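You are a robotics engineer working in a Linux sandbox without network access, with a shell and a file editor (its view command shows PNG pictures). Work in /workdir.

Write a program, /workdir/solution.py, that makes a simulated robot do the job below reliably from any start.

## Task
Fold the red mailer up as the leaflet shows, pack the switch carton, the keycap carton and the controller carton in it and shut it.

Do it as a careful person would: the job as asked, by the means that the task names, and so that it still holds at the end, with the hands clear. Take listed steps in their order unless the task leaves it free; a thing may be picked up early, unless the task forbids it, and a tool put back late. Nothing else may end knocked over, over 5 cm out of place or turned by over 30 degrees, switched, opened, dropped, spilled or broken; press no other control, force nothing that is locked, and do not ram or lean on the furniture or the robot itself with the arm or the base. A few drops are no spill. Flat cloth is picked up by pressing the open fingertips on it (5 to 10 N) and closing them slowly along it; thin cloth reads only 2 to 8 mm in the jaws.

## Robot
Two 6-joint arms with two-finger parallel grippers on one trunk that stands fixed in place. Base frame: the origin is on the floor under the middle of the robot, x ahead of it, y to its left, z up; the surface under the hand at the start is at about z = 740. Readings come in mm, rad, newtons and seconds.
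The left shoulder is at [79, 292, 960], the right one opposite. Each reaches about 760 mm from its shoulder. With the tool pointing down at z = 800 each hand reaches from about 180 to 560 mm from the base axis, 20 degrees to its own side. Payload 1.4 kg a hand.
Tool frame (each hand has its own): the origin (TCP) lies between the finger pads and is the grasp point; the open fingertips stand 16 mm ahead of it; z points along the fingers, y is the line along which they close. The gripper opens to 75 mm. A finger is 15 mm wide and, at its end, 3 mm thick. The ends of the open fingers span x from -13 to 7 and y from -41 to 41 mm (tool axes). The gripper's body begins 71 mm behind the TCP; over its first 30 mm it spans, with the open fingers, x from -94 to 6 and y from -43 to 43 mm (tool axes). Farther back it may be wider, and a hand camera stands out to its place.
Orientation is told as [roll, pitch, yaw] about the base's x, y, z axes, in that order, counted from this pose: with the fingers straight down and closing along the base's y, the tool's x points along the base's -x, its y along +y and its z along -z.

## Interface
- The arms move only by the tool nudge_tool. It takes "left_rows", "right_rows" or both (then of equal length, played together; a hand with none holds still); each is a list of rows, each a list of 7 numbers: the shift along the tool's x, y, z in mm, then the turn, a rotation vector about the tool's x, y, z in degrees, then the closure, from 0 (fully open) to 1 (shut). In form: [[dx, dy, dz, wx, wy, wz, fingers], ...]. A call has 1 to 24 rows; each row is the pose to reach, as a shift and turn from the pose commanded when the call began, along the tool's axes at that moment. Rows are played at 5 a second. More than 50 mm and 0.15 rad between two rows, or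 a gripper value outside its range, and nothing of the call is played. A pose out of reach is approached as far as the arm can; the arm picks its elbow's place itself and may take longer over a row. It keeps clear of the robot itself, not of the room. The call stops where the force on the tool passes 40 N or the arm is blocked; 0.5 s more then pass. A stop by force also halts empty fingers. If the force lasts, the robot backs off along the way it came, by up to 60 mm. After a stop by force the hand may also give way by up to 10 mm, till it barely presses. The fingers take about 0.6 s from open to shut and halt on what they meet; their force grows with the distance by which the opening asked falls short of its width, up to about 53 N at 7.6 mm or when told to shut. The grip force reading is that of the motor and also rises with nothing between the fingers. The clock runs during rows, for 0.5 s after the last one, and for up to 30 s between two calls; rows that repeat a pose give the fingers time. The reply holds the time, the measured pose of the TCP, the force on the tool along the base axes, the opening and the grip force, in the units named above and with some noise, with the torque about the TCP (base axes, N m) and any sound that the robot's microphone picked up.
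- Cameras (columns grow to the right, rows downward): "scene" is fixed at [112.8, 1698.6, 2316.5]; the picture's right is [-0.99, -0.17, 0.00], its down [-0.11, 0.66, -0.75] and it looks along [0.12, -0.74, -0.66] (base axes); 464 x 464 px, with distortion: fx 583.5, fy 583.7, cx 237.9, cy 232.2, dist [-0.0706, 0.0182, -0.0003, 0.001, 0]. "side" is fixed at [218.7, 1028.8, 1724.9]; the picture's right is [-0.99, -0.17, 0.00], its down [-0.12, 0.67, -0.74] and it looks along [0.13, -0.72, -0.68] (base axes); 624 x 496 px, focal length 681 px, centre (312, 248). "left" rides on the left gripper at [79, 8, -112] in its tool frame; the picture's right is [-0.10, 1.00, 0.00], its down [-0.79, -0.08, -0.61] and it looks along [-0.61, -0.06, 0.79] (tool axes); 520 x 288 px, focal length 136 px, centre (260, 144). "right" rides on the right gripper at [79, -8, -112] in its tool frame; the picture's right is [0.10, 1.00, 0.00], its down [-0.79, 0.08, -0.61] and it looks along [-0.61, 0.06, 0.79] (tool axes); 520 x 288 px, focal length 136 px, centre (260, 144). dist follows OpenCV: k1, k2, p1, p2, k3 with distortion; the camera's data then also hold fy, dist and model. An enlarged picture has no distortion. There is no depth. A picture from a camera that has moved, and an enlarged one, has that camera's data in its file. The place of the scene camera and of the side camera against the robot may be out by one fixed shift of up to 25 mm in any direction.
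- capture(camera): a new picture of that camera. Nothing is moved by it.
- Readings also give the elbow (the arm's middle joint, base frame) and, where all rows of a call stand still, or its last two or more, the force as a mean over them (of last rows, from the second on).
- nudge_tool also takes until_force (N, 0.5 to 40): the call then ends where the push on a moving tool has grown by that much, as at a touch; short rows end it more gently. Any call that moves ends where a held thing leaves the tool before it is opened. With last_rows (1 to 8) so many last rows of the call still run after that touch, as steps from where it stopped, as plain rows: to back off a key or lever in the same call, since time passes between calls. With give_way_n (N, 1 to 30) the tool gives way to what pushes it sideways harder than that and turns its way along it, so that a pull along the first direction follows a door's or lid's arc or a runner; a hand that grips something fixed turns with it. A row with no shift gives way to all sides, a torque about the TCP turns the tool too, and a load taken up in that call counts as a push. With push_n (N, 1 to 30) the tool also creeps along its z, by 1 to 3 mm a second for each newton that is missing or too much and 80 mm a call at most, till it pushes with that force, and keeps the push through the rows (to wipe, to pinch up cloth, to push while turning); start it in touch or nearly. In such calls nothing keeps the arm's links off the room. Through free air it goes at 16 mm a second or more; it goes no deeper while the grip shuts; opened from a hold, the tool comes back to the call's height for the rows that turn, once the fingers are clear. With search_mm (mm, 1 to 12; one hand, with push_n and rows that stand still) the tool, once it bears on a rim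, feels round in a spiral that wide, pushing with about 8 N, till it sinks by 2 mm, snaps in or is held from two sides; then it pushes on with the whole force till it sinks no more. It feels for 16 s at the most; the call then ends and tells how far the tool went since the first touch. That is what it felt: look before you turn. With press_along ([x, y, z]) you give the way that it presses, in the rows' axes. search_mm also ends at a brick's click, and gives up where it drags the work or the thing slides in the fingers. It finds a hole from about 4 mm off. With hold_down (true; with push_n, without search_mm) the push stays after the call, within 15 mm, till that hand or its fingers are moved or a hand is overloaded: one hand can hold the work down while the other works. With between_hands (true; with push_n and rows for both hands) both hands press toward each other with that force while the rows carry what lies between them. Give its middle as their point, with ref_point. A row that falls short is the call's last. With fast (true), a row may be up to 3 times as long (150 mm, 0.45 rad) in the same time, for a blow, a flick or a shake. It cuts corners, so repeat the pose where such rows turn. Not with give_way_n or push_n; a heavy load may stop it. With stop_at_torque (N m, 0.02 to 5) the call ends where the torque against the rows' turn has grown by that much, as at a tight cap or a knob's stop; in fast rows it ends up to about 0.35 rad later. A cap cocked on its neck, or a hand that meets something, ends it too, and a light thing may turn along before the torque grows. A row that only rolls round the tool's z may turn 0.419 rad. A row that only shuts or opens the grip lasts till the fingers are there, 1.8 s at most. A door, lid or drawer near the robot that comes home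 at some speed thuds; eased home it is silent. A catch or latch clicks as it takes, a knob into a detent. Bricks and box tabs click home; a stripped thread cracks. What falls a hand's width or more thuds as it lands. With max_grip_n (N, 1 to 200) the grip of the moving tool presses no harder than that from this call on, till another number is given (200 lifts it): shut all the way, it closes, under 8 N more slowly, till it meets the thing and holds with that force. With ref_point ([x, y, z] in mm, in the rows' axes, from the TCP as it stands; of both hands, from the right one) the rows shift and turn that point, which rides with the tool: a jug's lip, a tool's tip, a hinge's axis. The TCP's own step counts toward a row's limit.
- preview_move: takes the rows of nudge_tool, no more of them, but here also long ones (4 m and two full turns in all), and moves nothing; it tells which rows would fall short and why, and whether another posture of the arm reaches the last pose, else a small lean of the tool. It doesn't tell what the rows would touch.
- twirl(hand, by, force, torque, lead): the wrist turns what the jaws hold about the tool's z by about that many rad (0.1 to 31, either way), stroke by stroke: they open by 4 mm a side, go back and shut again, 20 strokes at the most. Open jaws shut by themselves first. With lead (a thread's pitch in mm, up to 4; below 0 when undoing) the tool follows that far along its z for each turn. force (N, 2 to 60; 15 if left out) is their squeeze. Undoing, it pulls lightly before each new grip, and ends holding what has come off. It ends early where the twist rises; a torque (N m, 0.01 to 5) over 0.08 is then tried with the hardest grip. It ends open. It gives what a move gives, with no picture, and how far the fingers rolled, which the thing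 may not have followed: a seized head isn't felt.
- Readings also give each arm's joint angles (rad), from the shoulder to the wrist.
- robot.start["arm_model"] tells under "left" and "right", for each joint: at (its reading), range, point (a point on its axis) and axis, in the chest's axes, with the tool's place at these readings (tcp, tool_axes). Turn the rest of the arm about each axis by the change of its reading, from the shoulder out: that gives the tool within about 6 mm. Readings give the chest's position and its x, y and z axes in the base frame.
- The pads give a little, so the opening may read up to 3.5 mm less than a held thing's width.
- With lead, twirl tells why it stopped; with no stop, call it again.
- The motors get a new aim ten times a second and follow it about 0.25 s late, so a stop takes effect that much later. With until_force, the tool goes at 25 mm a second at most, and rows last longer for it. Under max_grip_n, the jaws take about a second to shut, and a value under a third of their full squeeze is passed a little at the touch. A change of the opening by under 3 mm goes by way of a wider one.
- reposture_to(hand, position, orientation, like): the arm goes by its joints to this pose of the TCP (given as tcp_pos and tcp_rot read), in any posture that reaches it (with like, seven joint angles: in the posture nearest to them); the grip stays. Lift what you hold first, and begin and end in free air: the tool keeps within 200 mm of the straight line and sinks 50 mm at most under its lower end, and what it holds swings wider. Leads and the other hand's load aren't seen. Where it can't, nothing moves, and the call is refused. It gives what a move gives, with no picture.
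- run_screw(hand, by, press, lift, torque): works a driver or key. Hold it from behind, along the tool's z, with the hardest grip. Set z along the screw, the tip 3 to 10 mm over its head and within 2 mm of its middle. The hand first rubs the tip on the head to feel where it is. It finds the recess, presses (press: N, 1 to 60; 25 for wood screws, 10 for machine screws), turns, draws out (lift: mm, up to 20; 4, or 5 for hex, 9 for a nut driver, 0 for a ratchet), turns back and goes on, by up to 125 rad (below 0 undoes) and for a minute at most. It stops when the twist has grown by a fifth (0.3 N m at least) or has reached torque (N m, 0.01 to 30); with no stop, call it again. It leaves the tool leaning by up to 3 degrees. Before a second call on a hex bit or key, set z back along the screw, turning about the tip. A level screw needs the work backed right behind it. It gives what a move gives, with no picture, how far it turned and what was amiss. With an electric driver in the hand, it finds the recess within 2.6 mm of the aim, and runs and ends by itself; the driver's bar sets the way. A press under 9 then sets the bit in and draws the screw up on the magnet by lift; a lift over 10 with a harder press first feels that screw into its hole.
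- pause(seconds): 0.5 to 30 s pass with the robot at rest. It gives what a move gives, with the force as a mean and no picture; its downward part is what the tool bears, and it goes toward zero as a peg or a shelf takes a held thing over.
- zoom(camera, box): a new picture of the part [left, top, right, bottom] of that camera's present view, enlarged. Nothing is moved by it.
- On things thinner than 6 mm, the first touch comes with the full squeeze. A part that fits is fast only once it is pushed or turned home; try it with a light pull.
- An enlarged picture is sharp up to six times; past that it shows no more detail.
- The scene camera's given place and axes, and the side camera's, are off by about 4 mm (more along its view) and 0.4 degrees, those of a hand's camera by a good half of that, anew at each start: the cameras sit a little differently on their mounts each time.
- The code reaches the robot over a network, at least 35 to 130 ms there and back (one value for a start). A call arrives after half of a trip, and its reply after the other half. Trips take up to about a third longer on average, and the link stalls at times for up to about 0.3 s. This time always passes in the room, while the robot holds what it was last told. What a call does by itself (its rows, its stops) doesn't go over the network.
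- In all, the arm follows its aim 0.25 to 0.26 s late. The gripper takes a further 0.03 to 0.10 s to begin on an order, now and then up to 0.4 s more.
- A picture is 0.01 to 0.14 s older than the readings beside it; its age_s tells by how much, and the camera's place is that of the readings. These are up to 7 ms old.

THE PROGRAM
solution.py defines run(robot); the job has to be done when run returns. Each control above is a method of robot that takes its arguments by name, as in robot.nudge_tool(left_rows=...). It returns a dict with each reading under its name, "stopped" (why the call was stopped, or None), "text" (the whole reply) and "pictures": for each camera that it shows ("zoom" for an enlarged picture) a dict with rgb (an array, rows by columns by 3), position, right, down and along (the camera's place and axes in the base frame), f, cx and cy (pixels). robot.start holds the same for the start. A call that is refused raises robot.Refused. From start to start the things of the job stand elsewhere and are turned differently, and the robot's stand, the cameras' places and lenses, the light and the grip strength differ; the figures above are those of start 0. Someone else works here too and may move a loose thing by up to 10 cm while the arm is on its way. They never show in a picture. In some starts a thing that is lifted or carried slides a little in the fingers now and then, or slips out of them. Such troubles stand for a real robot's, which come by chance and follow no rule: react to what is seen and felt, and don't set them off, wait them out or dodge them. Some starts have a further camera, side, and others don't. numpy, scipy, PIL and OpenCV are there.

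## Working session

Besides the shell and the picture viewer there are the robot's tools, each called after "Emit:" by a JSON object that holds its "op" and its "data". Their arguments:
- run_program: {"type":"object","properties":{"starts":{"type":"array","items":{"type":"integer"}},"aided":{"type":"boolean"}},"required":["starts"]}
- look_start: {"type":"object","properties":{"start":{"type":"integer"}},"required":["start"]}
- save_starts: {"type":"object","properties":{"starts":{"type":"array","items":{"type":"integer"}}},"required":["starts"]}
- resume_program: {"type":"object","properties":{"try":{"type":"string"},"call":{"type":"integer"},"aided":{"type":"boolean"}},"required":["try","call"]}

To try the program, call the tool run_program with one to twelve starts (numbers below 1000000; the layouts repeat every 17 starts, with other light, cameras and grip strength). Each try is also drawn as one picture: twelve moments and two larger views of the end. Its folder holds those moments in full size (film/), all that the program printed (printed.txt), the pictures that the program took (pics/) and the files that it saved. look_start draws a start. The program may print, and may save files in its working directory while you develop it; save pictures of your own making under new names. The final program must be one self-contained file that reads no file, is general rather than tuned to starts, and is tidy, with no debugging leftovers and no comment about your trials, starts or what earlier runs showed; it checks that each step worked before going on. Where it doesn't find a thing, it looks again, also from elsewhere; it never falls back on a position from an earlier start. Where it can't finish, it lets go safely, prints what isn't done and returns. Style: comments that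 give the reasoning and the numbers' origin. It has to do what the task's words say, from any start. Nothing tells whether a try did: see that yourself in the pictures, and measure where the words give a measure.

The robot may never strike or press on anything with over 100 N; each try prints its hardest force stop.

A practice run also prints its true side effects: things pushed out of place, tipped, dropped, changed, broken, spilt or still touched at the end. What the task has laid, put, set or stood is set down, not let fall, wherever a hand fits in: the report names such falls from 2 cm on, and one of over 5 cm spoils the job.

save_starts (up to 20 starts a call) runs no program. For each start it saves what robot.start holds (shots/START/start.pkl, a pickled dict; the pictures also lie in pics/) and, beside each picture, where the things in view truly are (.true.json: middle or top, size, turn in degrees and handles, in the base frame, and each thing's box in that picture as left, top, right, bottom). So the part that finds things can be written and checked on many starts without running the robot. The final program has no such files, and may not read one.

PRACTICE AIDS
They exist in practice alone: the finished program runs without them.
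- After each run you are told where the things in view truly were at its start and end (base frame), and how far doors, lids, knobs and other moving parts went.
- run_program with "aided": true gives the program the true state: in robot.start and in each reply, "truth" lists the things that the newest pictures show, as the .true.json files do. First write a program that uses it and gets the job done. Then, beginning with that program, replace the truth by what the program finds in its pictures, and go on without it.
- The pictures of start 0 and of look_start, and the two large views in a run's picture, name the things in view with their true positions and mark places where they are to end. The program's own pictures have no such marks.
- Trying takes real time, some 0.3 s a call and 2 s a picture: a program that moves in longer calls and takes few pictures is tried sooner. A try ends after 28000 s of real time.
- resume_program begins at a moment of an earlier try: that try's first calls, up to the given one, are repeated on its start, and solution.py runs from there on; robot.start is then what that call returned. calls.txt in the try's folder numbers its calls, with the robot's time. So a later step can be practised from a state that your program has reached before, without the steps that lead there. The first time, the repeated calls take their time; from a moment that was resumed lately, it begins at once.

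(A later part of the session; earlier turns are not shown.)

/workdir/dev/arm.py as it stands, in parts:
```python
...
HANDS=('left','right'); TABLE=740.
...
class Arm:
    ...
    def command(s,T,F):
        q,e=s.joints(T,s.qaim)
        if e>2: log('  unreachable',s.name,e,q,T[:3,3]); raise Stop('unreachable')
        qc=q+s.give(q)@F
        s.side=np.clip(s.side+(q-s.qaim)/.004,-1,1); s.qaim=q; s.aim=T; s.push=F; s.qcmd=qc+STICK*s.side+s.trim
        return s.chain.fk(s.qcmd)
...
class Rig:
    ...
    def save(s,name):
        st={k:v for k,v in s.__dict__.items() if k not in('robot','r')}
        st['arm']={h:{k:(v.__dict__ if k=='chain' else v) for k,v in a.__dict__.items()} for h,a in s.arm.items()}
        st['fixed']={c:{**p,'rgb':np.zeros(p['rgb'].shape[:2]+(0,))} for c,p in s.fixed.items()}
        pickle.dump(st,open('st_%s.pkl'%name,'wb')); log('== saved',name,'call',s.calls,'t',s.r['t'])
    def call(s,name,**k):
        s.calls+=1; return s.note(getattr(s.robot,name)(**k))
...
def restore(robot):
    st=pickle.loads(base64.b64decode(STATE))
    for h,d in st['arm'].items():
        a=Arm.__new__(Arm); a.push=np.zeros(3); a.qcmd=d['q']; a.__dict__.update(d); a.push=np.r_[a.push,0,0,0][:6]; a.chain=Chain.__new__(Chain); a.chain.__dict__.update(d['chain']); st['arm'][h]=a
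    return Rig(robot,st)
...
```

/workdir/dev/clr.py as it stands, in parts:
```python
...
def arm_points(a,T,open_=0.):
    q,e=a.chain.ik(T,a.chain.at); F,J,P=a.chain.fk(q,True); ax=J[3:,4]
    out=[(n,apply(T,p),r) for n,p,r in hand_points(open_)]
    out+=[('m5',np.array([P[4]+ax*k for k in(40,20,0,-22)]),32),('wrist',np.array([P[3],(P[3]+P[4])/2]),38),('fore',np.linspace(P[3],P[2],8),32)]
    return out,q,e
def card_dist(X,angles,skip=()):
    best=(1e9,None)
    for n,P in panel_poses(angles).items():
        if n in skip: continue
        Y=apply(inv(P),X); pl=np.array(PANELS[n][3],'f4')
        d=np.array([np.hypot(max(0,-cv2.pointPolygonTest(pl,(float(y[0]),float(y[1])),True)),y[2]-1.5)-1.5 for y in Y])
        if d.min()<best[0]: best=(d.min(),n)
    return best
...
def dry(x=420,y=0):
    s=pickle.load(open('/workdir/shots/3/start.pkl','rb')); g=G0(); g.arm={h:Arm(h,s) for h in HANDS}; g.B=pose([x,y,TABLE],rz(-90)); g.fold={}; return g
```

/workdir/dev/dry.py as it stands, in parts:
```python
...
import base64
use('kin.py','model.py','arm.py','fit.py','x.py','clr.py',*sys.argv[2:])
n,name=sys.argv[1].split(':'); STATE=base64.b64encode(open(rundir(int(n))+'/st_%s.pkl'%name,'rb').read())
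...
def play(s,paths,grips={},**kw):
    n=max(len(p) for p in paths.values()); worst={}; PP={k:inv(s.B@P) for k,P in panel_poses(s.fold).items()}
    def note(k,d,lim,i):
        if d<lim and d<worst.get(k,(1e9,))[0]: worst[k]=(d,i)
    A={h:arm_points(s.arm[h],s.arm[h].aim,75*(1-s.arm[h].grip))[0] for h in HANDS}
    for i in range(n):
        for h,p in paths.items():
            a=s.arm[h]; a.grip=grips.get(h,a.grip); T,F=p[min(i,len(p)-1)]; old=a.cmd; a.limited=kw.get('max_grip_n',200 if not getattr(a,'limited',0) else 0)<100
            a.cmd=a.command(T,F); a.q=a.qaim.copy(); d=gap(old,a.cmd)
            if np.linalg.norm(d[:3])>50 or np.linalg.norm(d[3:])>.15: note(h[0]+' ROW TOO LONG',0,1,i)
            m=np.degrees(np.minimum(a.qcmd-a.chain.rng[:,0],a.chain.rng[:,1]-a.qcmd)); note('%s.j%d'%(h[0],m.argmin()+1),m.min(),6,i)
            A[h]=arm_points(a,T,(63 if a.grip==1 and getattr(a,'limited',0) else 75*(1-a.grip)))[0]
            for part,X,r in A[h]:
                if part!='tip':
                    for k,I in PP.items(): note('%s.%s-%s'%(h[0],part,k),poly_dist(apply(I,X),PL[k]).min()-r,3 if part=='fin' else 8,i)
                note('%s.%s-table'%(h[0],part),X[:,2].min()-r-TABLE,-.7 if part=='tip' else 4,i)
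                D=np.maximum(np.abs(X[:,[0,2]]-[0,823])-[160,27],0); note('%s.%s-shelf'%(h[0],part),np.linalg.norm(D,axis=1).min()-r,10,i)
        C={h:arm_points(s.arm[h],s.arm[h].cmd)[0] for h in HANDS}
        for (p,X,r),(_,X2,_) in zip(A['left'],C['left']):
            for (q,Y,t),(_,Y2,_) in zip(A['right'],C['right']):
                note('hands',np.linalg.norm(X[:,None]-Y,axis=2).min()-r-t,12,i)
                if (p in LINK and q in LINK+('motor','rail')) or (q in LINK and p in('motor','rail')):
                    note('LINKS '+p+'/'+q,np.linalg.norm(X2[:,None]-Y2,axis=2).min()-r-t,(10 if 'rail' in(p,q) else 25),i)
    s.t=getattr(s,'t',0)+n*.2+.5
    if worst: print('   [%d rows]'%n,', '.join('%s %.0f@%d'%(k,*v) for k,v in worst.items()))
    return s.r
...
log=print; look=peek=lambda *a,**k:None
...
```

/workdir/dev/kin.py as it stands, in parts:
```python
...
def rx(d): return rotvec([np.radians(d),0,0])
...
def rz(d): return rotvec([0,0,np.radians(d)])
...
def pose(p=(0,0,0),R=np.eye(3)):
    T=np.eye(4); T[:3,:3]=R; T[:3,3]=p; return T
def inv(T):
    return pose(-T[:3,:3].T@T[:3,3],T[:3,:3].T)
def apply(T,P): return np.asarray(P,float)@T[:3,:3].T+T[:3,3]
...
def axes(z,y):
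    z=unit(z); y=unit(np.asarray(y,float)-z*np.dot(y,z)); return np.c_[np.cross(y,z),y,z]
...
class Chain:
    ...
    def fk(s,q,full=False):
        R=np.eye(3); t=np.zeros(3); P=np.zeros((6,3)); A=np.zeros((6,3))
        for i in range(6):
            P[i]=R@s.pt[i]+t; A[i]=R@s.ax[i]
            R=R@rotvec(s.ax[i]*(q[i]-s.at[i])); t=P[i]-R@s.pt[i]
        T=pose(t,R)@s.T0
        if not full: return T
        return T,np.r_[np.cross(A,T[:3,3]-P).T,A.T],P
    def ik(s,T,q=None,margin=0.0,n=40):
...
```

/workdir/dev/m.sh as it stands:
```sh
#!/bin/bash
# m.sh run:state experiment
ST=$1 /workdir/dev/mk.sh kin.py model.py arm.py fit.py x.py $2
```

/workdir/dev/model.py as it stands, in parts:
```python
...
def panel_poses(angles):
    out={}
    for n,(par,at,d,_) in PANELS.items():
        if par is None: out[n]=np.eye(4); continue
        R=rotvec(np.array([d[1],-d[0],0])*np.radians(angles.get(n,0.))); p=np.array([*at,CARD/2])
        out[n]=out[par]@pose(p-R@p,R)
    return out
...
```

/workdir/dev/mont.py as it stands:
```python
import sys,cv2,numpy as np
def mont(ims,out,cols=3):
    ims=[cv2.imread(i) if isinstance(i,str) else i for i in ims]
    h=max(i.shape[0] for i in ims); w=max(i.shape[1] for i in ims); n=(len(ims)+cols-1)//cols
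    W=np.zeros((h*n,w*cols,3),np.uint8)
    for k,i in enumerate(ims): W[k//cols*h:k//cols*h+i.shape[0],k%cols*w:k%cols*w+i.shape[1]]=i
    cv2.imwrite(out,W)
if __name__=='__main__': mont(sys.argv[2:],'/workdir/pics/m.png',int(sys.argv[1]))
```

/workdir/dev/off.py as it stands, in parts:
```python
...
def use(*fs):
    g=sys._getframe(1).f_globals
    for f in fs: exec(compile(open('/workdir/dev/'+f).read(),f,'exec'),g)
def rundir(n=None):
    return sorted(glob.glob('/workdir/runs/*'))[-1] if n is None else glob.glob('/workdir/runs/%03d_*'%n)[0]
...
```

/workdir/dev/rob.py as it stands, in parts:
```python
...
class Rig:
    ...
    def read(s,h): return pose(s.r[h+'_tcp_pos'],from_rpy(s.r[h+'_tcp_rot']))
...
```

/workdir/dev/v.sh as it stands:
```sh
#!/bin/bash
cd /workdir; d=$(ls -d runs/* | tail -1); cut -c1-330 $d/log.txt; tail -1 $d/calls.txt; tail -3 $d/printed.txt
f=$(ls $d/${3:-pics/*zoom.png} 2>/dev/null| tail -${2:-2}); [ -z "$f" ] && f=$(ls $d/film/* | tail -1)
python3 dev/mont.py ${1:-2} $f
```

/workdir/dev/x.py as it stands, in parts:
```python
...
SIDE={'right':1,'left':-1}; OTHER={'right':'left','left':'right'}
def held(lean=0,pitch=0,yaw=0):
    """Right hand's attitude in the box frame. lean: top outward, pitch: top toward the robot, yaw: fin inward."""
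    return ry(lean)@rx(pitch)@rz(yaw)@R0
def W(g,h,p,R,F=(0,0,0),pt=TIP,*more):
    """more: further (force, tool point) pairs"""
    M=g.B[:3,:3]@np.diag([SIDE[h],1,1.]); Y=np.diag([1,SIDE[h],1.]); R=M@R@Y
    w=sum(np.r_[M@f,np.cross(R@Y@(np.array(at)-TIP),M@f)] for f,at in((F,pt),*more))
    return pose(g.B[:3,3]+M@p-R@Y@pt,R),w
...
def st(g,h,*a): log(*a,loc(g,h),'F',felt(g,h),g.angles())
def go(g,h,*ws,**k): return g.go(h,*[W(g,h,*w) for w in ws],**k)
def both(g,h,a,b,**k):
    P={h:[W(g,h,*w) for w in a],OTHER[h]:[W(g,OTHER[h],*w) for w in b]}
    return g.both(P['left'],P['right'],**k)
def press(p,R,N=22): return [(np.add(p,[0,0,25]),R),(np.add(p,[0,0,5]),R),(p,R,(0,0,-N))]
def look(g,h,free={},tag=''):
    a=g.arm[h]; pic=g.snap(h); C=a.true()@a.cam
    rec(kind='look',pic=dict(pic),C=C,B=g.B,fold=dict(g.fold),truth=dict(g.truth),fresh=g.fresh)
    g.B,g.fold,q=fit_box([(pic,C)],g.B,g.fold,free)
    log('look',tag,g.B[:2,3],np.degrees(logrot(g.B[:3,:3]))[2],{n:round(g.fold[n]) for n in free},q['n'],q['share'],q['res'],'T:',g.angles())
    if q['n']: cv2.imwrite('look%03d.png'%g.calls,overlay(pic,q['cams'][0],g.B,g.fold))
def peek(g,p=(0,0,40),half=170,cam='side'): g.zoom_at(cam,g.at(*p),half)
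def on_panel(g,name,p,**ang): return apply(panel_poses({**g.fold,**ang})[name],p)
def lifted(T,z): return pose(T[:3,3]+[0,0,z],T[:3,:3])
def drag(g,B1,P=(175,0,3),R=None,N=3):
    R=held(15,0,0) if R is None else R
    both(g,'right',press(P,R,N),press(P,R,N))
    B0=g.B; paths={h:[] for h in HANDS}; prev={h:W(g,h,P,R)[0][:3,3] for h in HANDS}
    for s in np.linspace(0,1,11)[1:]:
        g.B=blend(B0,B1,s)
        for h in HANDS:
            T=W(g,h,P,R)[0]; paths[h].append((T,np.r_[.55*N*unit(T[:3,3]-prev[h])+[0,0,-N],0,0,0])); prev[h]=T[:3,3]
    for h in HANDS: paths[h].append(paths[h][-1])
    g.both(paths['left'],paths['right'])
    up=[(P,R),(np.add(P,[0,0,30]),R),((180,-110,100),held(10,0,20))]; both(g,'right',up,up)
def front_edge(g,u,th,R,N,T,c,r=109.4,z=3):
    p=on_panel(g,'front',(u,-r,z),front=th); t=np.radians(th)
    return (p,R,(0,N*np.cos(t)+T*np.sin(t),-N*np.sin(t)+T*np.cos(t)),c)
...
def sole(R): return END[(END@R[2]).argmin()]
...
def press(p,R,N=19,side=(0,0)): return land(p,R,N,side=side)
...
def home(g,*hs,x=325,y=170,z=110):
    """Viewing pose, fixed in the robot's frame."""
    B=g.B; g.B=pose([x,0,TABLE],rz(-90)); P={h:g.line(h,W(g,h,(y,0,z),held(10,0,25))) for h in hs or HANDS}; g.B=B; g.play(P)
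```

View /workdir/pics/ortho.png

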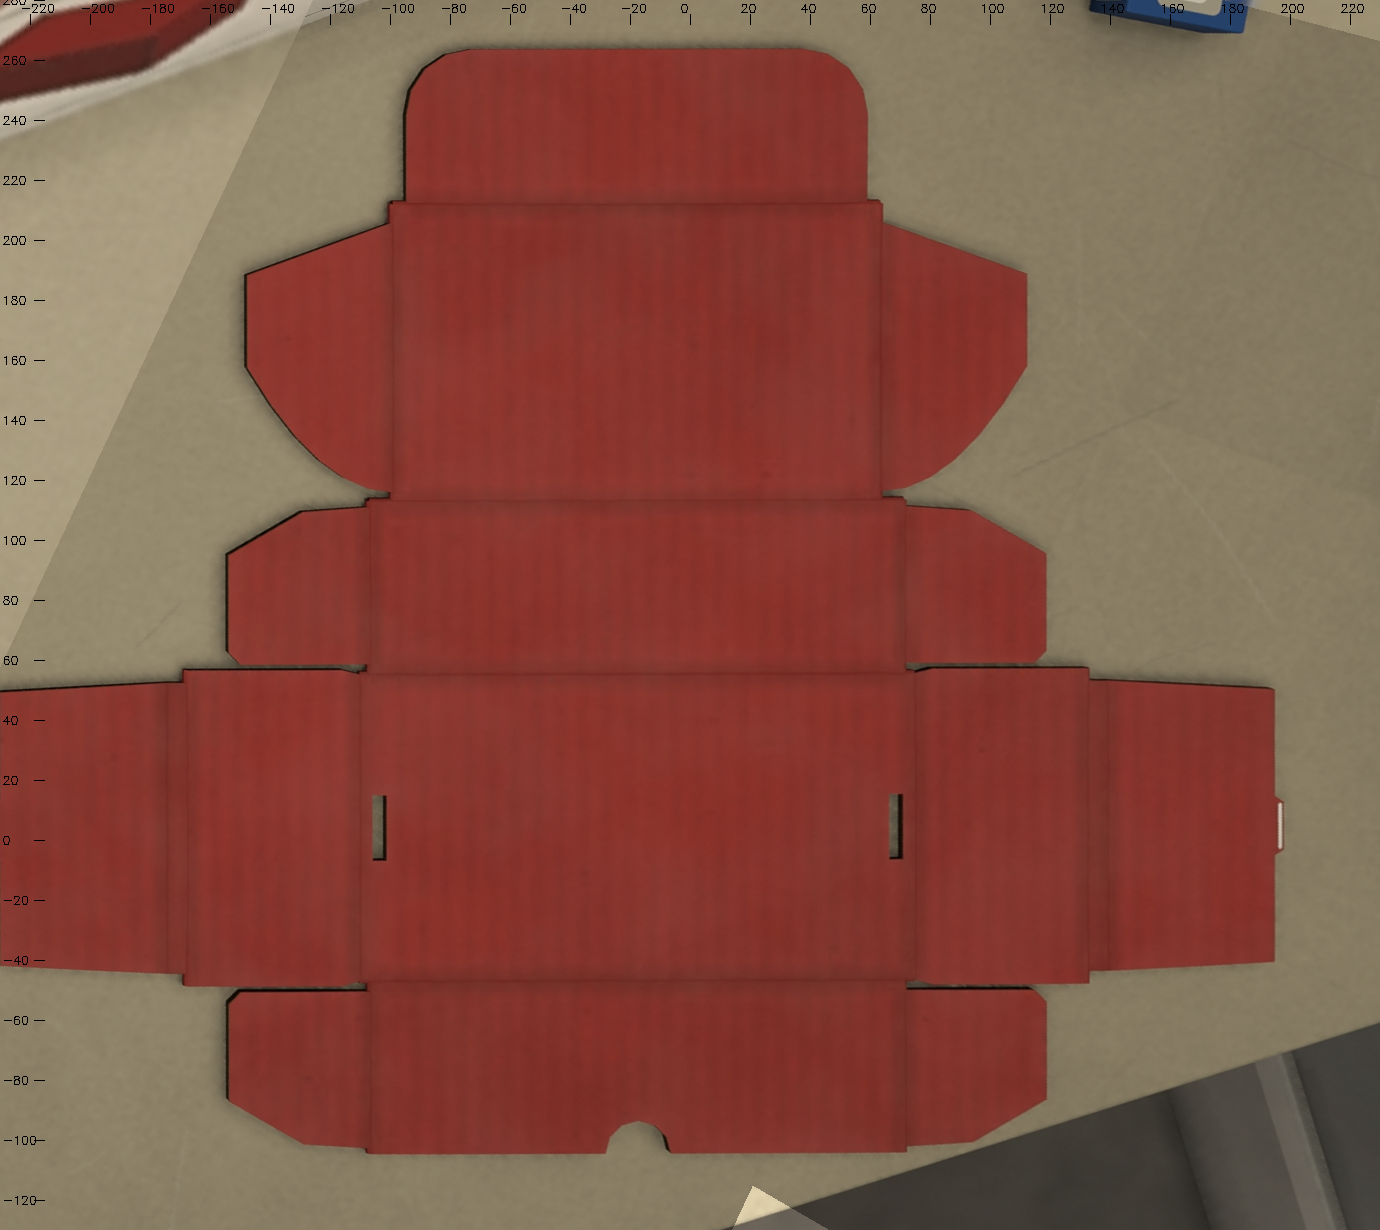

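```bash
cd /workdir/dev && cat > c1.py <<'E'
from off import *
use('kin.py','model.py','arm.py','fit.py','x.py','clr.py')
H=np.array([0,-51.5,1.5])
def tilt(f): return pose(H-rx(f)@H,rx(f))
for xc in(446,420):
  for wing in(10,30):
    for e in(15,35,50):
      out=[]
      for f in(0,25,50,60):
        g=dry(xc,0); fold=dict(back=78,wingR=wing)
        P=tilt(f)@panel_poses(fold)['wingR']
        z=np.array([-np.cos(np.radians(e)),-np.sin(np.radians(e)),0]); R=axes(z,[0,0,1])
        if R[1,0]<0: R=axes(z,[0,0,-1])
        T=W(g,'right',apply(P,[108,168,1.5]),P[:3,:3]@R,O,O)[0]
        q,err=g.arm['right'].chain.ik(T,n=100); m=np.degrees(np.minimum(q-g.arm['right'].chain.rng[:,0],g.arm['right'].chain.rng[:,1]-q))
        F,J,Pp=g.arm['right'].chain.fk(q,True)
        out.append('e%.0f j%d:%.0f w(%.0f,%.0f)'%(err,m.argmin()+1,m.min(),Pp[3][0],Pp[3][2]))
      print(xc,wing,e,out)
g=dry(446,0); B=g.B
for u,lean,pitch in((20,35,20),(70,35,25),(70,45,25),(70,30,35)):
  for f in(50,60):
    g.B=B; T=W(g,'left',(u,-72,3),held(lean,pitch,90))[0]; A,q,e=arm_points(g.arm['left'],T)
    print(u,lean,pitch,f,round(e),[(n,round(card_dist(apply(inv(B@tilt(f)),X),dict(back=78,front=f))[0]-r)) for n,X,r in A],'wrist',np.round(g.arm['left'].chain.fk(q,True)[2][3]))
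E
python3 c1.py
```

```text
446 10 15 ['e53 j6:0 w(452,926)', 'e47 j6:0 w(370,935)', 'e36 j6:0 w(291,911)', 'e26 j4:0 w(262,893)']
446 10 35 ['e0 j6:4 w(492,994)', 'e0 j6:3 w(376,1011)', 'e0 j6:4 w(265,979)', 'e0 j6:5 w(226,954)']
446 10 50 ['e0 j6:6 w(512,1032)', 'e0 j6:5 w(377,1054)', 'e0 j6:5 w(248,1018)', 'e0 j6:6 w(204,989)']
446 30 15 ['e159 j6:0 w(366,907)', 'e146 j6:0 w(299,885)', 'e221 j4:0 w(175,861)', 'e322 j3:0 w(94,877)']
446 30 35 ['e96 j6:0 w(405,993)', 'e91 j6:0 w(299,975)', 'e78 j4:0 w(209,917)', 'e213 j3:0 w(145,908)']
446 30 50 ['e74 j6:0 w(439,1039)', 'e75 j6:0 w(310,1030)', 'e67 j6:0 w(200,969)', 'e86 j4:0 w(162,935)']
420 10 15 ['e55 j6:0 w(426,926)', 'e49 j6:0 w(344,935)', 'e37 j6:0 w(265,911)', 'e49 j4:0 w(233,894)']
420 10 35 ['e0 j6:3 w(466,994)', 'e0 j6:3 w(350,1011)', 'e0 j6:4 w(239,979)', 'e0 j6:5 w(200,954)']
420 10 50 ['e0 j6:6 w(485,1032)', 'e0 j6:4 w(351,1054)', 'e0 j6:4 w(222,1018)', 'e0 j6:5 w(178,989)']
420 30 15 ['e160 j6:0 w(340,907)', 'e141 j4:0 w(273,884)', 'e349 j3:0 w(106,879)', 'e315 j3:0 w(91,876)']
420 30 35 ['e98 j6:0 w(378,993)', 'e94 j6:0 w(273,975)', 'e101 j4:0 w(178,919)', 'e275 j3:0 w(131,893)']
420 30 50 ['e77 j6:0 w(412,1039)', 'e79 j6:0 w(284,1029)', 'e71 j6:0 w(175,968)', 'e114 j3:0 w(151,930)']
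20 35 20 50 0 [('tip', -1), ('fin', 9), ('rail', 19), ('motor', 33), ('cam', 66), ('cam', 49), ('m5', -29), ('wrist', 4), ('fore', 39)] wrist [277. 112. 967.]
20 35 20 60 0 [('tip', -1), ('fin', 9), ('rail', -1), ('motor', 2), ('cam', 66), ('cam', 49), ('m5', -31), ('wrist', -29), ('fore', 9)] wrist [277. 112. 967.]
70 35 25 50 0 [('tip', -1), ('fin', 8), ('rail', 27), ('motor', 49), ('cam', 88), ('cam', 76), ('m5', -17), ('wrist', 43), ('fore', 83)] wrist [258. 156. 960.]
70 35 25 60 0 [('tip', -1), ('fin', 8), ('rail', 5), ('motor', 18), ('cam', 80), ('cam', 75), ('m5', -18), ('wrist', 20), ('fore', 58)] wrist [258. 156. 960.]
70 45 25 50 0 [('tip', -1), ('fin', 6), ('rail', 28), ('motor', 56), ('cam', 79), ('cam', 66), ('m5', 5), ('wrist', 59), ('fore', 105)] wrist [250. 183. 942.]
70 45 25 60 0 [('tip', -1), ('fin', 6), ('rail', 5), ('motor', 28), ('cam', 79), ('cam', 65), ('m5', -13), ('wrist', 30), ('fore', 78)] wrist [250. 183. 942.]
70 30 35 50 0 [('tip', -1), ('fin', 7), ('rail', 46), ('motor', 72), ('cam', 92), ('cam', 83), ('m5', 4), ('wrist', 57), ('fore', 96)] wrist [231. 141. 948.]
70 30 35 60 0 [('tip', -1), ('fin', 7), ('rail', 21), ('motor', 43), ('cam', 92), ('cam', 83), ('m5', -32), ('wrist', 22), ('fore', 62)] wrist [231. 141. 948.]
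```

```bash
cd /workdir/dev && cat > c2.py <<'E'
from off import *
import base64
use('kin.py','model.py','arm.py','fit.py','x.py','clr.py')
STATE=base64.b64encode(open(rundir(39)+'/st_parked.pkl','rb').read())
class R_: start={}
g=restore(R_); a=g.arm['left']; print(np.degrees(a.chain.rng).round())
for w in (press((20,-70,3),held(40,8,90),19)[-1],press((20,-70,3),held(40,8,90),15)[-1],press((5,-20,3),held(30,0,90),18)[-1],((170,-120,110),held(10,0,25)),((170,-100,110),held(10,0,25))):
    T=a.command(*W(g,'left',*w)); F,J,P=a.chain.fk(a.qcmd,True); print(np.degrees(a.qcmd).round(),P.round().tolist(),'tcp',T[:3,3].round(),'cam',apply(T,[88,0,-122]).round(),'rails',apply(T,[[-94,43,-80],[-94,-43,-80],[6,43,-80],[6,-43,-80]]).round().tolist())
E
python3 c2.py; python3 - <<'E'
import pickle,numpy as np
s=pickle.load(open('/workdir/shots/3/start.pkl','rb')); print(s.keys()); print(s['text'][:3000] if 'text' in s else '')
E
```

```text
[[-148.  173.]
 [ -88.  118.]
 [   2.  175.]
 [ -88.   88.]
 [   2.  178.]
 [-118.  118.]]
[ 49.  24. 156. -17.  76. -32.] [[60.0, 300.0, 919.0], [73.0, 285.0, 960.0], [144.0, 202.0, 1200.0], [182.0, 158.0, 955.0], [221.0, 114.0, 895.0], [196.0, 130.0, 851.0]] tcp [189. 122. 713.] cam [180. 248. 794.] rails [[243.0, 69.0, 820.0], [158.0, 60.0, 824.0], [232.0, 161.0, 783.0], [147.0, 153.0, 787.0]]
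[ 49.  23. 155. -19.  75. -32.] [[60.0, 300.0, 919.0], [73.0, 285.0, 960.0], [142.0, 205.0, 1202.0], [184.0, 156.0, 958.0], [225.0, 109.0, 902.0], [202.0, 122.0, 857.0]] tcp [201. 106. 719.] cam [190. 237. 793.] rails [[251.0, 59.0, 831.0], [165.0, 51.0, 832.0], [241.0, 150.0, 789.0], [156.0, 141.0, 790.0]]
[ 44.  32. 131.   9.  73. -42.] [[60.0, 300.0, 919.0], [74.0, 286.0, 960.0], [176.0, 187.0, 1183.0], [268.0, 97.0, 966.0], [302.0, 63.0, 897.0], [270.0, 80.0, 859.0]] tcp [253.  83. 722.] cam [262. 203. 811.] rails [[310.0, 18.0, 820.0], [225.0, 16.0, 831.0], [304.0, 113.0, 790.0], [219.0, 111.0, 801.0]]
[ 29. -11. 141.  47.  83.   4.] [[60.0, 300.0, 919.0], [77.0, 290.0, 960.0], [32.0, 315.0, 1219.0], [230.0, 206.0, 1107.0], [267.0, 185.0, 1035.0], [232.0, 200.0, 998.0]] tcp [190. 201. 866.] cam [113. 255. 984.] rails [[295.0, 210.0, 944.0], [258.0, 133.0, 955.0], [204.0, 253.0, 940.0], [168.0, 176.0, 951.0]]
[ 26.  -6. 137.  46.  82.   1.] [[60.0, 300.0, 919.0], [78.0, 291.0, 960.0], [52.0, 304.0, 1222.0], [253.0, 205.0, 1106.0], [291.0, 185.0, 1034.0], [255.0, 198.0, 997.0]] tcp [213. 199. 866.] cam [136. 254. 983.] rails [[318.0, 208.0, 943.0], [281.0, 131.0, 955.0], [228.0, 251.0, 939.0], [191.0, 174.0, 950.0]]
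dict_keys(['stopped', 'text', 't', 'left_tcp_pos', 'left_tcp_rot', 'left_force', 'left_ft_torque', 'left_gripper_width', 'left_grip_force', 'left_joint angles', 'left_elbow', 'right_tcp_pos', 'right_tcp_rot', 'right_force', 'right_ft_torque', 'right_gripper_width', 'right_grip_force', 'right_joint angles', 'right_elbow', 'chest position', 'chest axes', 'pictures', 'arm_model'])
t: 0.0
left_tcp_pos: [259.9, 87.4, 997.5]
left_tcp_rot: [0.005, -0.001, 0.0]
left_force: [0.9, 1.2, 0.5]
left_ft_torque: [-0.02, -0.02, 0.0]
left_gripper_width: 75.0
left_grip_force: 0.0
left_joint angles: [0.719, 0.202, 0.0, 1.532, 1.41, 1.576, 0.719]
left_elbow: [114.8, 250.9, 1218.0]
right_tcp_pos: [348.1, -185.0, 950.7]
right_tcp_rot: [0.004, 0.005, 0.0]
right_force: [-0.7, -0.6, -0.6]
right_ft_torque: [-0.03, 0.02, 0.01]
right_gripper_width: 75.2
right_grip_force: 0.0
right_joint angles: [0.332, 0.311, 0.0, 1.583, 1.251, 1.566, 0.33]
right_elbow: [154.8, -266.1, 1211.3]
chest position: [-0.0, 0.0, 959.9]
chest axes: [[1.0, -0.0002, 0.0], [0.0002, 1.0, 0.0], [0.0, 0.0, 1.0]]
```

```bash
cd /workdir/dev && python3 - <<'E'
s=open('dry.py').read()
s=s.replace("        for (p,X,r),(_,X2,_) in zip(A['left'],C['left']):","""        for h in paths:
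            for part,X,r in C[h]:
                D=np.maximum(np.abs(X[:,[0,2]]-[0,800])-[160,50],0); note('CMD %s.%s-shelf'%(h[0],part),np.linalg.norm(D,axis=1).min()-r,15,i)
                D=np.c_[X[:,0]-60,np.abs(X[:,1])-300,np.maximum(X[:,2]-1000,0)]; note('CMD %s.%s-shoulder'%(h[0],part),np.linalg.norm(D,axis=1).min()-r,75,i)
        for (p,X,r),(_,X2,_) in zip(A['left'],C['left']):""")
open('dry.py','w').write(s)
E
cat >> x.py <<'E'
HINGE=np.array([0,-51.5,1.5])
def tipped(f): return pose(HINGE-rx(f)@HINGE,rx(f))
def show(g,f,**fold):
    """dry run only: check the present hand poses against this state of the box"""
    if 'clear' in globals():
        B=g.B; old=g.fold; g.B=B@tipped(f); g.fold={**old,**fold}; g.play({h:[(a.aim,a.push)] for h,a in g.arm.items()}); g.B=B; g.fold=old
E
cat > e21.py <<'E'
def run(robot):
    g=restore(robot); h='right'; b0=g.fold['back']; w0=g.fold['wingR']; log(g.fold)
    e=np.radians(40); z=np.array([-np.cos(e),-np.sin(e),0]); R=axes(z,[0,0,1])
    if R[1,0]>0: R=axes(z,[0,0,-1])
    def K(f,b,out=0,N=0,w=w0):
        P=tipped(f)@panel_poses(dict(back=b,lid=g.fold['lid'],wingR=w))['wingR']
        return (apply(P,[110,170,1.5]-out*z),P[:3,:3]@R,N*P[:3,1],O)
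    pin=held(35,22,90); at=(40,-72,3)
    go(g,h,((230,0,160),held(25,5,60)),K(0,b0,90),grip=.4)
    both(g,h,[K(0,b0,50),K(0,b0,20),K(0,b0),K(0,b0)],[((100,-90,70),pin)]+press(at,pin,15))
    go(g,h,K(0,b0),K(0,b0),grip=1,max_grip_n=25); peek(g,(0,30,80),200); st(g,h,'pinch',g.r[h+'_gripper_width'],g.r[h+'_grip_force'])
    go(g,h,*[K(f,b0-(b0-55)*f/55,0,3*min(1,f/13)) for f in(5,13,20,30,40,48,55)]); show(g,55,front=55,back=55); peek(g,(0,0,100),200); st(g,h,'55')
    g.call('pause',seconds=4)
    go(g,h,*[K(f,b,0,N) for f,b,N in((45,58,2),(35,61,1),(25,63,0))])
    go(g,'left',(at,pin,(0,0,-2)),(np.add(at,[0,0,5]),pin),(np.add(at,[10,0,45]),pin),((120,-90,90),pin)); st(g,h,'unpinned')
    go(g,h,K(12,64),K(0,65),K(0,65)); go(g,h,K(0,65),K(0,65),grip=.4,max_grip_n=200); go(g,h,K(0,65,40),K(0,65,90),((230,0,160),held(25,5,60)))
    for k in HANDS: g.arm[k].grip=1
    home(g); g.fold.update(front=24,back=65); peek(g,(0,0,40),200)
    for k in HANDS: look(g,k,dict(front=12,back=12,lid=5,wingR=8))
    g.save('tilted')
E
python3 dry.py 29:B e21.py; ./m.sh 29:B e21.py
```

```text
{'back': np.float64(72.43781443369078), 'lid': np.float64(3.1041548726237447), 'wingR': np.float64(9.211799843463078)}
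   [12 rows] r.j4 2@11
pinch 63 0
   [1 rows] l.m5-lid 7@0, l.m5-tuck 7@0
55
unpinned
  unreachable right 5.021477271599533 [ 0.19140984  1.46996135  0.04546521  1.55232332  0.71150795 -1.04879386] [ 543.41476654 -106.77883545  851.84445982]Traceback (most recent call last):
  File "/workdir/dev/dry.py", line 51, in <module>
    run(R_)
    ~~~^^^^
  File "e21.py", line 16, in run
    def note(k,d,lim,i):
  File "x.py", line 14, in go
    def play(s,paths,grips={},**kw):
                                ^^^^
  File "arm.py", line 97, in go
  File "/workdir/dev/dry.py", line 22, in play
    a.cmd=a.command(T,F); a.q=a.qaim.copy(); d=gap(old,a.cmd)
          ~~~~~~~~~^^^^^
  File "arm.py", line 38, in command
    note('hands',np.linalg.norm(X[:,None]-Y,axis=2).min()-r-t,12,i)
                                             ^^^^^^^^^^^^^^^^^^^^^^
Stop: unreachable
```

```bash
cd /workdir/dev && python3 - <<'E'
s=open('e21.py').read()
s=s.replace("w0=g.fold['wingR']","w0=g.fold['wingR']+8").replace("go(g,h,K(12,64),","g.B=g.B@pose([0,-21,0]); go(g,h,K(12,64),")
open('e21.py','w').write(s)
E
python3 dry.py 29:B e21.py; ./m.sh 29:B e21.py
```

```text
{'back': np.float64(72.43781443369078), 'lid': np.float64(3.1041548726237447), 'wingR': np.float64(9.211799843463078)}
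pinch 63 0
   [10 rows] r.fin-wingR -0@2
   [1 rows] l.m5-lid 7@0, l.m5-tuck 7@0
55
unpinned
save tilted t+ 22.9
```

Emit:
{"op": "resume_program", "data": {"try": "029_start3", "call": 80, "aided": true}}

```text
start 3: the program ran to its end; ended at 192 s after 16 calls; force stops 0; side effects: none; picture: runs/040_start3/film.png
truly, at the start (base frame, mm): red mailer middle [313.0, 25.0, 741.0], turned -89.0 degrees; switch carton middle [493.0, 246.0, 749.0], turned -125.0 degrees; red mailer inside top [317.0, 25.0, 743.0], turned -89.0 degrees; keycap carton middle [352.0, -318.0, 748.0], turned -103.0 degrees; controller carton middle [471.0, -212.0, 748.0], turned -173.0 degrees; red mailer right inner wall middle [317.0, -161.0, 741.0], turned to -0.0 degrees (shut 90.0, open 0.0); red mailer right wall top middle [316.0, -130.0, 741.0], turned to -0.0 degrees (shut 90.0, open 0.0); red mailer right outer wall middle [316.0, -97.0, 741.0], turned to -0.0 degrees (shut 90.0, open 0.0); red mailer right back ear middle [394.0, -85.0, 741.0], turned to 0.0 degrees (shut 90.0, open 0.0); red mailer right front ear middle [236.0, -89.0, 741.0], turned to -0.0 degrees (shut 90.0, open 0.0); red mailer left front ear middle [231.0, 135.0, 741.0], turned to -0.0 degrees (shut 90.0, open 0.0); red mailer front wall middle [232.0, 23.0, 741.0], turned to 0.0 degrees (shut 90.0, open 0.0); red mailer right lid wing middle [475.0, -74.0, 741.0], turned to 0.0 degrees (shut 90.0, open 0.0); red mailer left outer wall middle [309.0, 147.0, 741.0], turned to -0.0 degrees (shut 90.0, open 0.0); red mailer left wall top middle [309.0, 180.0, 741.0], turned to -0.0 degrees (shut 90.0, open 0.0); red mailer left inner wall middle [308.0, 211.0, 741.0],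 turned to -0.0 degrees (shut 90.0, open 0.0)
truly, at the end (base frame, mm): red mailer middle [447.0, 10.0, 741.0], turned -98.0 degrees; switch carton middle [425.0, 371.0, 749.0], turned 180.0 degrees; red mailer inside top [451.0, 10.0, 743.0], turned -98.0 degrees; keycap carton middle [367.0, -370.0, 748.0], turned -180.0 degrees; controller carton middle [479.0, -371.0, 748.0], turned -180.0 degrees; red mailer left front ear middle [387.0, 132.0, 754.0], turned to 0.1 degrees (shut 90.0, open 0.0); red mailer right front ear middle [357.0, -91.0, 753.0], turned to 0.0 degrees (shut 90.0, open 0.0); red mailer right inner wall middle [423.0, -175.0, 742.0], turned to 0.1 degrees (shut 90.0, open 0.0); red mailer right wall top middle [427.0, -143.0, 742.0], turned to -0.1 degrees (shut 90.0, open 0.0); red mailer right outer wall middle [431.0, -111.0, 742.0], turned to 0.0 degrees (shut 90.0, open 0.0); red mailer left wall top middle [468.0, 164.0, 742.0], turned to 0.8 degrees (shut 90.0, open 0.0); red mailer left outer wall middle [464.0, 132.0, 742.0], turned to 0.7 degrees (shut 90.0, open 0.0); red mailer front wall middle [371.0, 20.0, 754.0], turned to 25.7 degrees (shut 90.0, open 0.0); red mailer left inner wall middle [472.0, 195.0, 743.0], turned to 0.4 degrees (shut 90.0, open 0.0); red mailer right back ear middle [493.0, -109.0, 768.0], turned to -0.9 degrees (shut 90.0, open 0.0); red mailer right lid wing middle [517.0, -103.0, 845.0], turned to 8.1 degrees (shut 90.0, open 0.0)
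truly, parts that move: red mailer right inner wall turns from 90 (shut) to 0 (open) degrees: -0 at the start, -0 to 0.1 on the way, 0.1 at the end; red mailer right wall top turns from 90 (shut) to 0 (open) degrees: -0 at the start, -0.1 to -0 on the way, -0.1 at the end; red mailer right outer wall turns from 90 (shut) to 0 (open) degrees: -0 at the start, -0 to 0.9 on the way, 0 at the end; red mailer right back ear turns from 90 (shut) to 0 (open) degrees: 0 at the start, -0.9 to 0 on the way, -0.9 at the end; red mailer right front ear turns from 90 (shut) to 0 (open) degrees: -0 at the start, -0 to -0 on the way, 0 at the end; red mailer left front ear turns from 90 (shut) to 0 (open) degrees: -0 at the start, -0 to 0.1 on the way, 0.1 at the end; red mailer front wall turns from 90 (shut) to 0 (open) degrees: 0 at the start, 0 to 55.2 on the way, 25.7 at the end; red mailer right lid wing turns from 90 (shut) to 0 (open) degrees: 0 at the start, 0 to 16.4 on the way, 8.1 at the end
```

```bash
cd /workdir/dev && ./v.sh 3 6
```

```text
{'back': np.float64(72.43781443369078), 'lid': np.float64(3.1041548726237447), 'wingR': np.float64(9.211799843463078)}
pinch 2.6 24.3 [97.2, 75.5, 103.1] F [0.5, -0.0, 0.7] back=74 lid=0 bearR=0 wingR=16 tuck=-1 | 446 2 742 y-90 t0
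55 [95.4, -38.9, 181.3] F [1.5, -2.0, 3.9] back=58 front=55 bearL=0 outerL=1 lid=-1 bearR=0 wingR=15 outerR=0 tuck=-1 | 423 1 784 y-90 t56
unpinned [97.7, 36.5, 150.8] F [0.3, 0.0, 0.2] back=65 front=25 outerL=0 lid=0 bearR=0 wingR=5 outerR=0 tuck=-1 | 458 9 764 y-101 t26
look  [450.9, 9.3] -97.65 {'front': 25, 'back': 68, 'lid': 4, 'wingR': 9} 199 0.61 0.07 T: front=25 outerL=0 topL=0 bearR=0 wingR=8 | 447 10 741 y-98 t0
look  [449.8, 10.3] -97.58 {'front': 24, 'back': 72, 'lid': 4, 'wingR': 9} 191 0.57 0.07 T: front=25 outerL=0 topL=0 bearR=0 wingR=8 | 447 10 741 y-98 t0
== saved tilted call 96 t 190.9
96 191.6 s capture
```

View /workdir/pics/m.png

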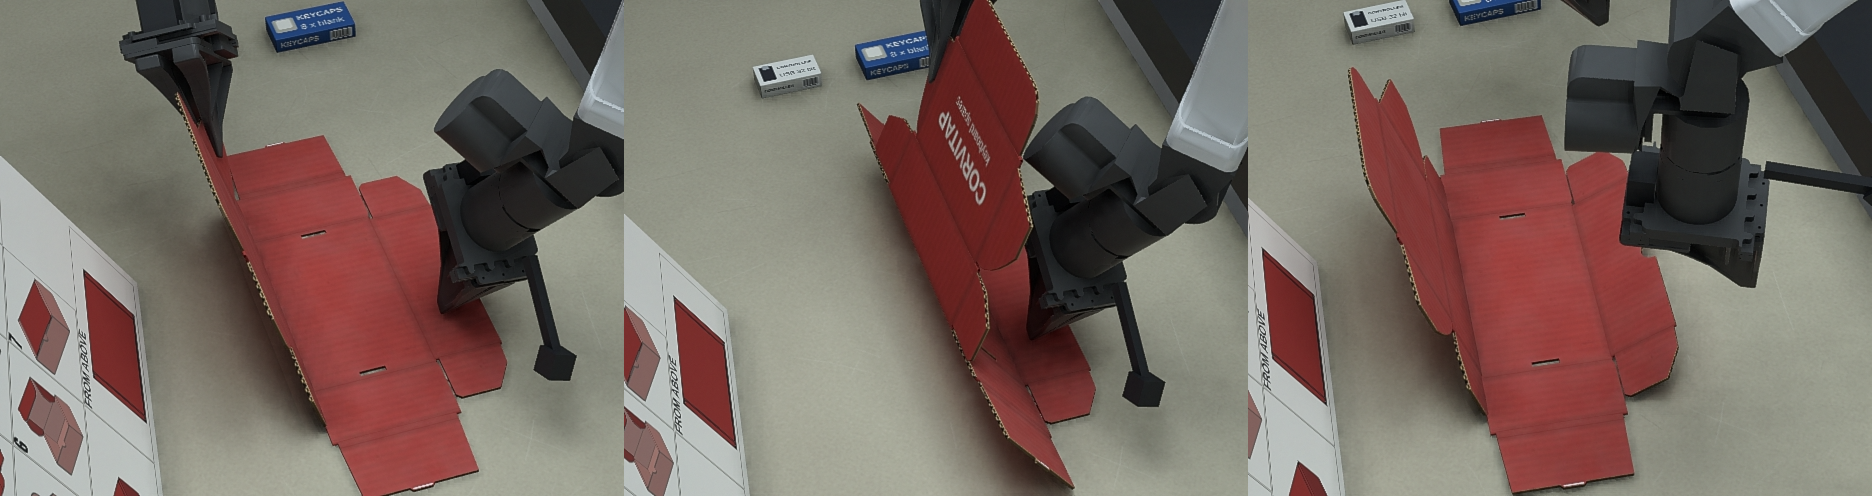

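```bash
cd /workdir/dev && cat > steps.py <<'E'
def looks(g,hs=HANDS,**free):
    home(g)
    for h in hs: look(g,h,free,h[0])
def pin_down(p,R,N=19,side=(0,0)): return [(np.add(p,[25,-10,105]),R),(np.add(p,[8,-4,45]),R)]+press(p,R,N,side)
def pin_up(p,R): return [(p,R,(0,0,-2),sole(R)),(np.add(p,[0,0,8]),R),(np.add(p,[8,-4,45]),R),(np.add(p,[25,-10,105]),R)]
def fold_front(g,h='right'):
    u=35; R=held(38,25,90); pin=((45,16,3),held(38,12,90)); c=(2,-4,3); f0=g.fold['front']
    E=lambda th,N,T:front_edge(g,u,th,R,N,T,c,109.4,0)
    F=lambda th,T,r=100:front_edge(g,u,th,R,0,T,(1,-2.2,16),r,0)
    p=E(f0,0,0)[0]
    both(g,h,[(p+[60,-20,70],R,O,c)]*8+[(p+[12,-14,12],R,O,c),(p+[0,-9,0],R,O,c)],pin_down(*pin,20,(0,-2)))
    go(g,h,E(f0,1,0),E(f0+5,2,1),E(f0+15,2,2.5),E(55,1.5,4.3),E(65,.5,4.5),E(75,0,4.5),F(85,5),F(100,5),F(115,5),F(130,5),F(142,5.5)); show(g,0,front=140)
    peek(g,(0,-20,30),150); st(g,h,'front140'); g.call('pause',seconds=20)
    both(g,h,[F(th,T) for th,T in((130,4),(115,2.5),(100,1.2),(85,0),(68,0))]+[((u+45,-100,110),R)],[(*pin,(0,0,-15))]*9+pin_up(*pin)); g.fold['front']=82
def fold_back(g,h='right'):
    pin=((128,-5,3),held(35,15,90)); R=held(20,8,0); c=(6,0,15); b0=g.fold['back']+g.fold['lid']*.6
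    def P(b,T,r=184):
        t=np.radians(b); return (on_panel(g,'wingR',(95,r,0),back=b,lid=T*3,wingR=g.fold['wingR']),R,T*np.array([0,-np.sin(t),np.cos(t)]),c)
    p=P(b0-8,0)[0]
    both(g,h,[((190,20,190),R),(p+[25,0,50],R,O,c),P(b0-8,0)],pin_down(*pin,18))
    go(g,h,*[P(b,2*(b-b0)/(140-b0)) for b in np.linspace(b0,141,8)]); show(g,0,back=140,lid=8)
    peek(g,(0,0,80),200); st(g,h,'back140'); g.call('pause',seconds=20)
    go(g,h,*[P(b,max(0,(b-82)/30)) for b in(130,115,100,85,72)],(P(72,0)[0]+[25,0,50],R,O,c),((190,20,190),R)); g.fold['back']=82
    go(g,OTHER[h],*pin_up(*pin))
def fold_ears(g,h):
    pin=((25,8,3),held(25,18,90)); R=held(35,0,-62); s='R' if h=='right' else 'L'
    for k,(wall,sv) in enumerate((('b',1),('f',-1))):
        def P(a,F,r=34,z=13):
            t=np.radians(a); n=np.array([np.sin(t),sv*np.cos(t),0])
            return (np.array([90+r*np.cos(t),sv*(53-r*np.sin(t)),z])+n*5,R,-F*n)
        way=[((185,sv*40,90),R),((160,sv*70,35),R),P(-18,0,38)]
        if k==0: both(g,h,way,pin_down(*pin,19))
        else: go(g,h,*way)
        go(g,h,*[P(a,2.2) for a in(10,30,50,70,90,110,125,141)]); show(g,0,**{wall+'ear'+s:140}); peek(g,(70*SIDE[h],0,30),130); st(g,h,'ear140')
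        g.call('pause',seconds=12)
        go(g,h,*[P(a,F) for a,F in((125,1.4),(105,.6),(85,0),(60,0))],((150,sv*25,30),R)); g.fold[wall+'ear'+s]=80
    both(g,h,[((185,-30,100),R)],pin_up(*pin))
E
sed -i 's/x.py \$2/x.py steps.py $2/' m.sh; sed -i "s/'x.py','clr.py',\*sys/'x.py','steps.py','clr.py',*sys/" dry.py
python3 - <<'E'
s=open('x.py').read()
s=s.replace("def drag(g,B1,P=(175,0,3),R=None,N=3):\n    R=held(15,0,0)","def drag(g,B1,P=(175,-15,3),R=None,N=3):\n    R=held(15,15,0)")
s=s.replace("up=[(P,R),(np.add(P,[0,0,30]),R),((180,-110,100),held(10,0,20))]","up=[(P,R),(np.add(P,[0,0,30]),R)]")
open('x.py','w').write(s)
E
cat > e22.py <<'E'
def run(robot):
    g=restore(robot)
    drag(g,pose([425,0,TABLE],rz(-90))); looks(g,front=5,back=5,lid=3,wingR=5)
    fold_front(g); looks(g,front=8,back=5,lid=3); g.save('front')
    fold_back(g); looks(g,front=8,back=8,lid=5,wingR=8); g.save('walls')
    for h in('right','left'):
        fold_ears(g,h); s=h[0].upper(); looks(g,front=8,back=8,lid=3,**{'fear'+s:10,'bear'+s:10}); peek(g,(0,0,30),150)
    g.save('ears')
E
python3 dry.py 40:tilted e22.py; ./m.sh 40:tilted e22.py
```

```text
   [11 rows] r.fin-front -1@0
   [1 rows] l.fin-front -1@0
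front140
save front t+ 22.900000000000002
   [8 rows] r.fin-wingR 1@0
   [1 rows] l.fin-wingL -0@0
back140
   [13 rows] r.fin-wingR -0@7
save walls t+ 38.7
   [22 rows] l.rail-front 6@17
   [9 rows] r.fin-bearR -1@1, r.rail-wingR -1@7, r.fin-wingR 2@8
   [1 rows] l.rail-front 6@0, r.fin-wingR 2@0, r.rail-wingR 1@0
ear140
   [6 rows] r.fin-bearR 1@0, r.rail-wingR -1@0
   [7 rows] r.fin-fearR 3@6
   [9 rows] r.fin-fearR -1@0
   [1 rows] l.rail-front 6@0
ear140
   [9 rows] l.rail-front 6@0
   [22 rows] r.rail-front 6@17
   [9 rows] l.fin-bearL -1@1, l.rail-wingL -1@8, l.fin-wingL 3@8
   [1 rows] l.fin-wingL 3@0, l.rail-wingL -1@0, r.rail-front 6@0
ear140
   [6 rows] l.fin-bearL 1@0, l.rail-wingL 1@0
   [7 rows] l.fin-fearL 3@6
   [9 rows] l.fin-fearL -1@0
   [1 rows] r.rail-front 6@0
ear140
   [9 rows] r.rail-front 6@0
save ears t+ 82.70000000000002
```

```bash
cd /workdir/dev && python3 - <<'E'
s=open('steps.py').read()
s=s.replace("pin=((45,16,3),held(38,12,90))","pin=((45,26,3),held(38,10,90))")
s=s.replace("pin=((128,-5,3),held(35,15,90))","pin=((142,5,3),held(35,0,0))")
s=s.replace("pin=((25,8,3),held(25,18,90)); R=held(35,0,-62)","pin=((25,12,3),held(25,17,90)); R=held(40,0,-62)")
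s=s.replace("z])+n*5,R,-F*n)","z])+n*5,held(40,np.interp(a,[40,120],[0,18]) if sv>0 else 0,-62),-F*n)")
open('steps.py','w').write(s)
E
python3 dry.py 40:tilted e22.py | head -20; ./m.sh 40:tilted e22.py
```

```text
   [11 rows] r.fin-front -1@0
front140
save front t+ 22.900000000000002
   [8 rows] r.fin-wingR 1@0
back140
   [13 rows] r.fin-wingR -0@7
save walls t+ 36.7
   [9 rows] r.fin-bearR -1@1
ear140
   [9 rows] r.fin-fearR -1@0, r.fin-innerR 2@5
   [1 rows] r.fin-innerR 2@0
ear140
   [6 rows] r.fin-innerR 2@0
   [9 rows] l.fin-bearL -1@1
ear140
   [9 rows] l.fin-fearL -1@0, l.fin-innerL 2@5
   [1 rows] l.fin-innerL 2@0
ear140
   [6 rows] l.fin-innerL 2@0
save ears t+ 80.70000000000002
```

Emit:
{"op": "resume_program", "data": {"try": "040_start3", "call": 96, "aided": true}}

```text
start 3: the program ran to its end; ended at 238 s after 14 calls; force stops 0; side effects: none; picture: runs/041_start3/film.png
truly, at the start (base frame, mm): red mailer middle [313.0, 25.0, 741.0], turned -89.0 degrees; switch carton middle [493.0, 246.0, 749.0], turned -125.0 degrees; red mailer inside top [317.0, 25.0, 743.0], turned -89.0 degrees; keycap carton middle [352.0, -318.0, 748.0], turned -103.0 degrees; controller carton middle [471.0, -212.0, 748.0], turned -173.0 degrees; red mailer right inner wall middle [317.0, -161.0, 741.0], turned to -0.0 degrees (shut 90.0, open 0.0); red mailer right wall top middle [316.0, -130.0, 741.0], turned to -0.0 degrees (shut 90.0, open 0.0); red mailer right outer wall middle [316.0, -97.0, 741.0], turned to -0.0 degrees (shut 90.0, open 0.0); red mailer right back ear middle [394.0, -85.0, 741.0], turned to 0.0 degrees (shut 90.0, open 0.0); red mailer right front ear middle [236.0, -89.0, 741.0], turned to -0.0 degrees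 (shut 90.0, open 0.0); red mailer left front ear middle [231.0, 135.0, 741.0], turned to -0.0 degrees (shut 90.0, open 0.0); red mailer front wall middle [232.0, 23.0, 741.0], turned to 0.0 degrees (shut 90.0, open 0.0); red mailer right lid wing middle [475.0, -74.0, 741.0], turned to 0.0 degrees (shut 90.0, open 0.0); red mailer left outer wall middle [309.0, 147.0, 741.0], turned to -0.0 degrees (shut 90.0, open 0.0); red mailer left wall top middle [309.0, 180.0, 741.0], turned to -0.0 degrees (shut 90.0, open 0.0); red mailer left inner wall middle [308.0, 211.0, 741.0], turned to -0.0 degrees (shut 90.0, open 0.0)
truly, at the end (base frame, mm): red mailer middle [436.0, -3.0, 741.0], turned -84.0 degrees; switch carton middle [425.0, 371.0, 749.0], turned 180.0 degrees; red mailer inside top [440.0, -3.0, 743.0], turned -84.0 degrees; keycap carton middle [367.0, -370.0, 748.0], turned -180.0 degrees; controller carton middle [479.0, -371.0, 748.0], turned -180.0 degrees; red mailer right front ear middle [380.0, -122.0, 764.0], turned to 0.0 degrees (shut 90.0, open 0.0); red mailer left front ear middle [357.0, 102.0, 764.0], turned to 0.1 degrees (shut 90.0, open 0.0); red mailer left inner wall middle [418.0, 182.0, 742.0], turned to 0.1 degrees (shut 90.0, open 0.0); red mailer left wall top middle [421.0, 151.0, 742.0], turned to -0.1 degrees (shut 90.0, open 0.0); red mailer left outer wall middle [424.0, 119.0, 742.0], turned to 0.1 degrees (shut 90.0, open 0.0); red mailer right wall top middle [452.0, -157.0, 742.0], turned to -0.1 degrees (shut 90.0, open 0.0); red mailer right inner wall middle [455.0, -188.0, 742.0], turned to 0.1 degrees (shut 90.0, open 0.0); red mailer right outer wall middle [448.0, -125.0, 742.0], turned to 0.1 degrees (shut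 90.0, open 0.0); red mailer front wall middle [368.0, -10.0, 765.0], turned to 53.3 degrees (shut 90.0, open 0.0); red mailer left back ear middle [485.0, 115.0, 768.0], turned to -0.9 degrees (shut 90.0, open 0.0); red mailer left lid wing middle [511.0, 108.0, 844.0], turned to -0.0 degrees (shut 90.0, open 0.0)
truly, parts that move: red mailer right inner wall turns from 90 (shut) to 0 (open) degrees: -0 at the start, -0 to 0.1 on the way, 0.1 at the end; red mailer right wall top turns from 90 (shut) to 0 (open) degrees: -0 at the start, -0.1 to -0 on the way, -0.1 at the end; red mailer right outer wall turns from 90 (shut) to 0 (open) degrees: -0 at the start, -0 to 0.9 on the way, 0.1 at the end; red mailer right back ear turns from 90 (shut) to 0 (open) degrees: 0 at the start, -0.9 to 0 on the way, -0.9 at the end; red mailer right front ear turns from 90 (shut) to 0 (open) degrees: -0 at the start, -0 to -0 on the way, 0 at the end; red mailer left front ear turns from 90 (shut) to 0 (open) degrees: -0 at the start, -0 to 0.1 on the way, 0.1 at the end; red mailer front wall turns from 90 (shut) to 0 (open) degrees: 0 at the start, 0 to 95.4 on the way, 53.3 at the end; red mailer right lid wing turns from 90 (shut) to 0 (open) degrees: 0 at the start, 0 to 16.3 on the way, 8.3 at the end
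```

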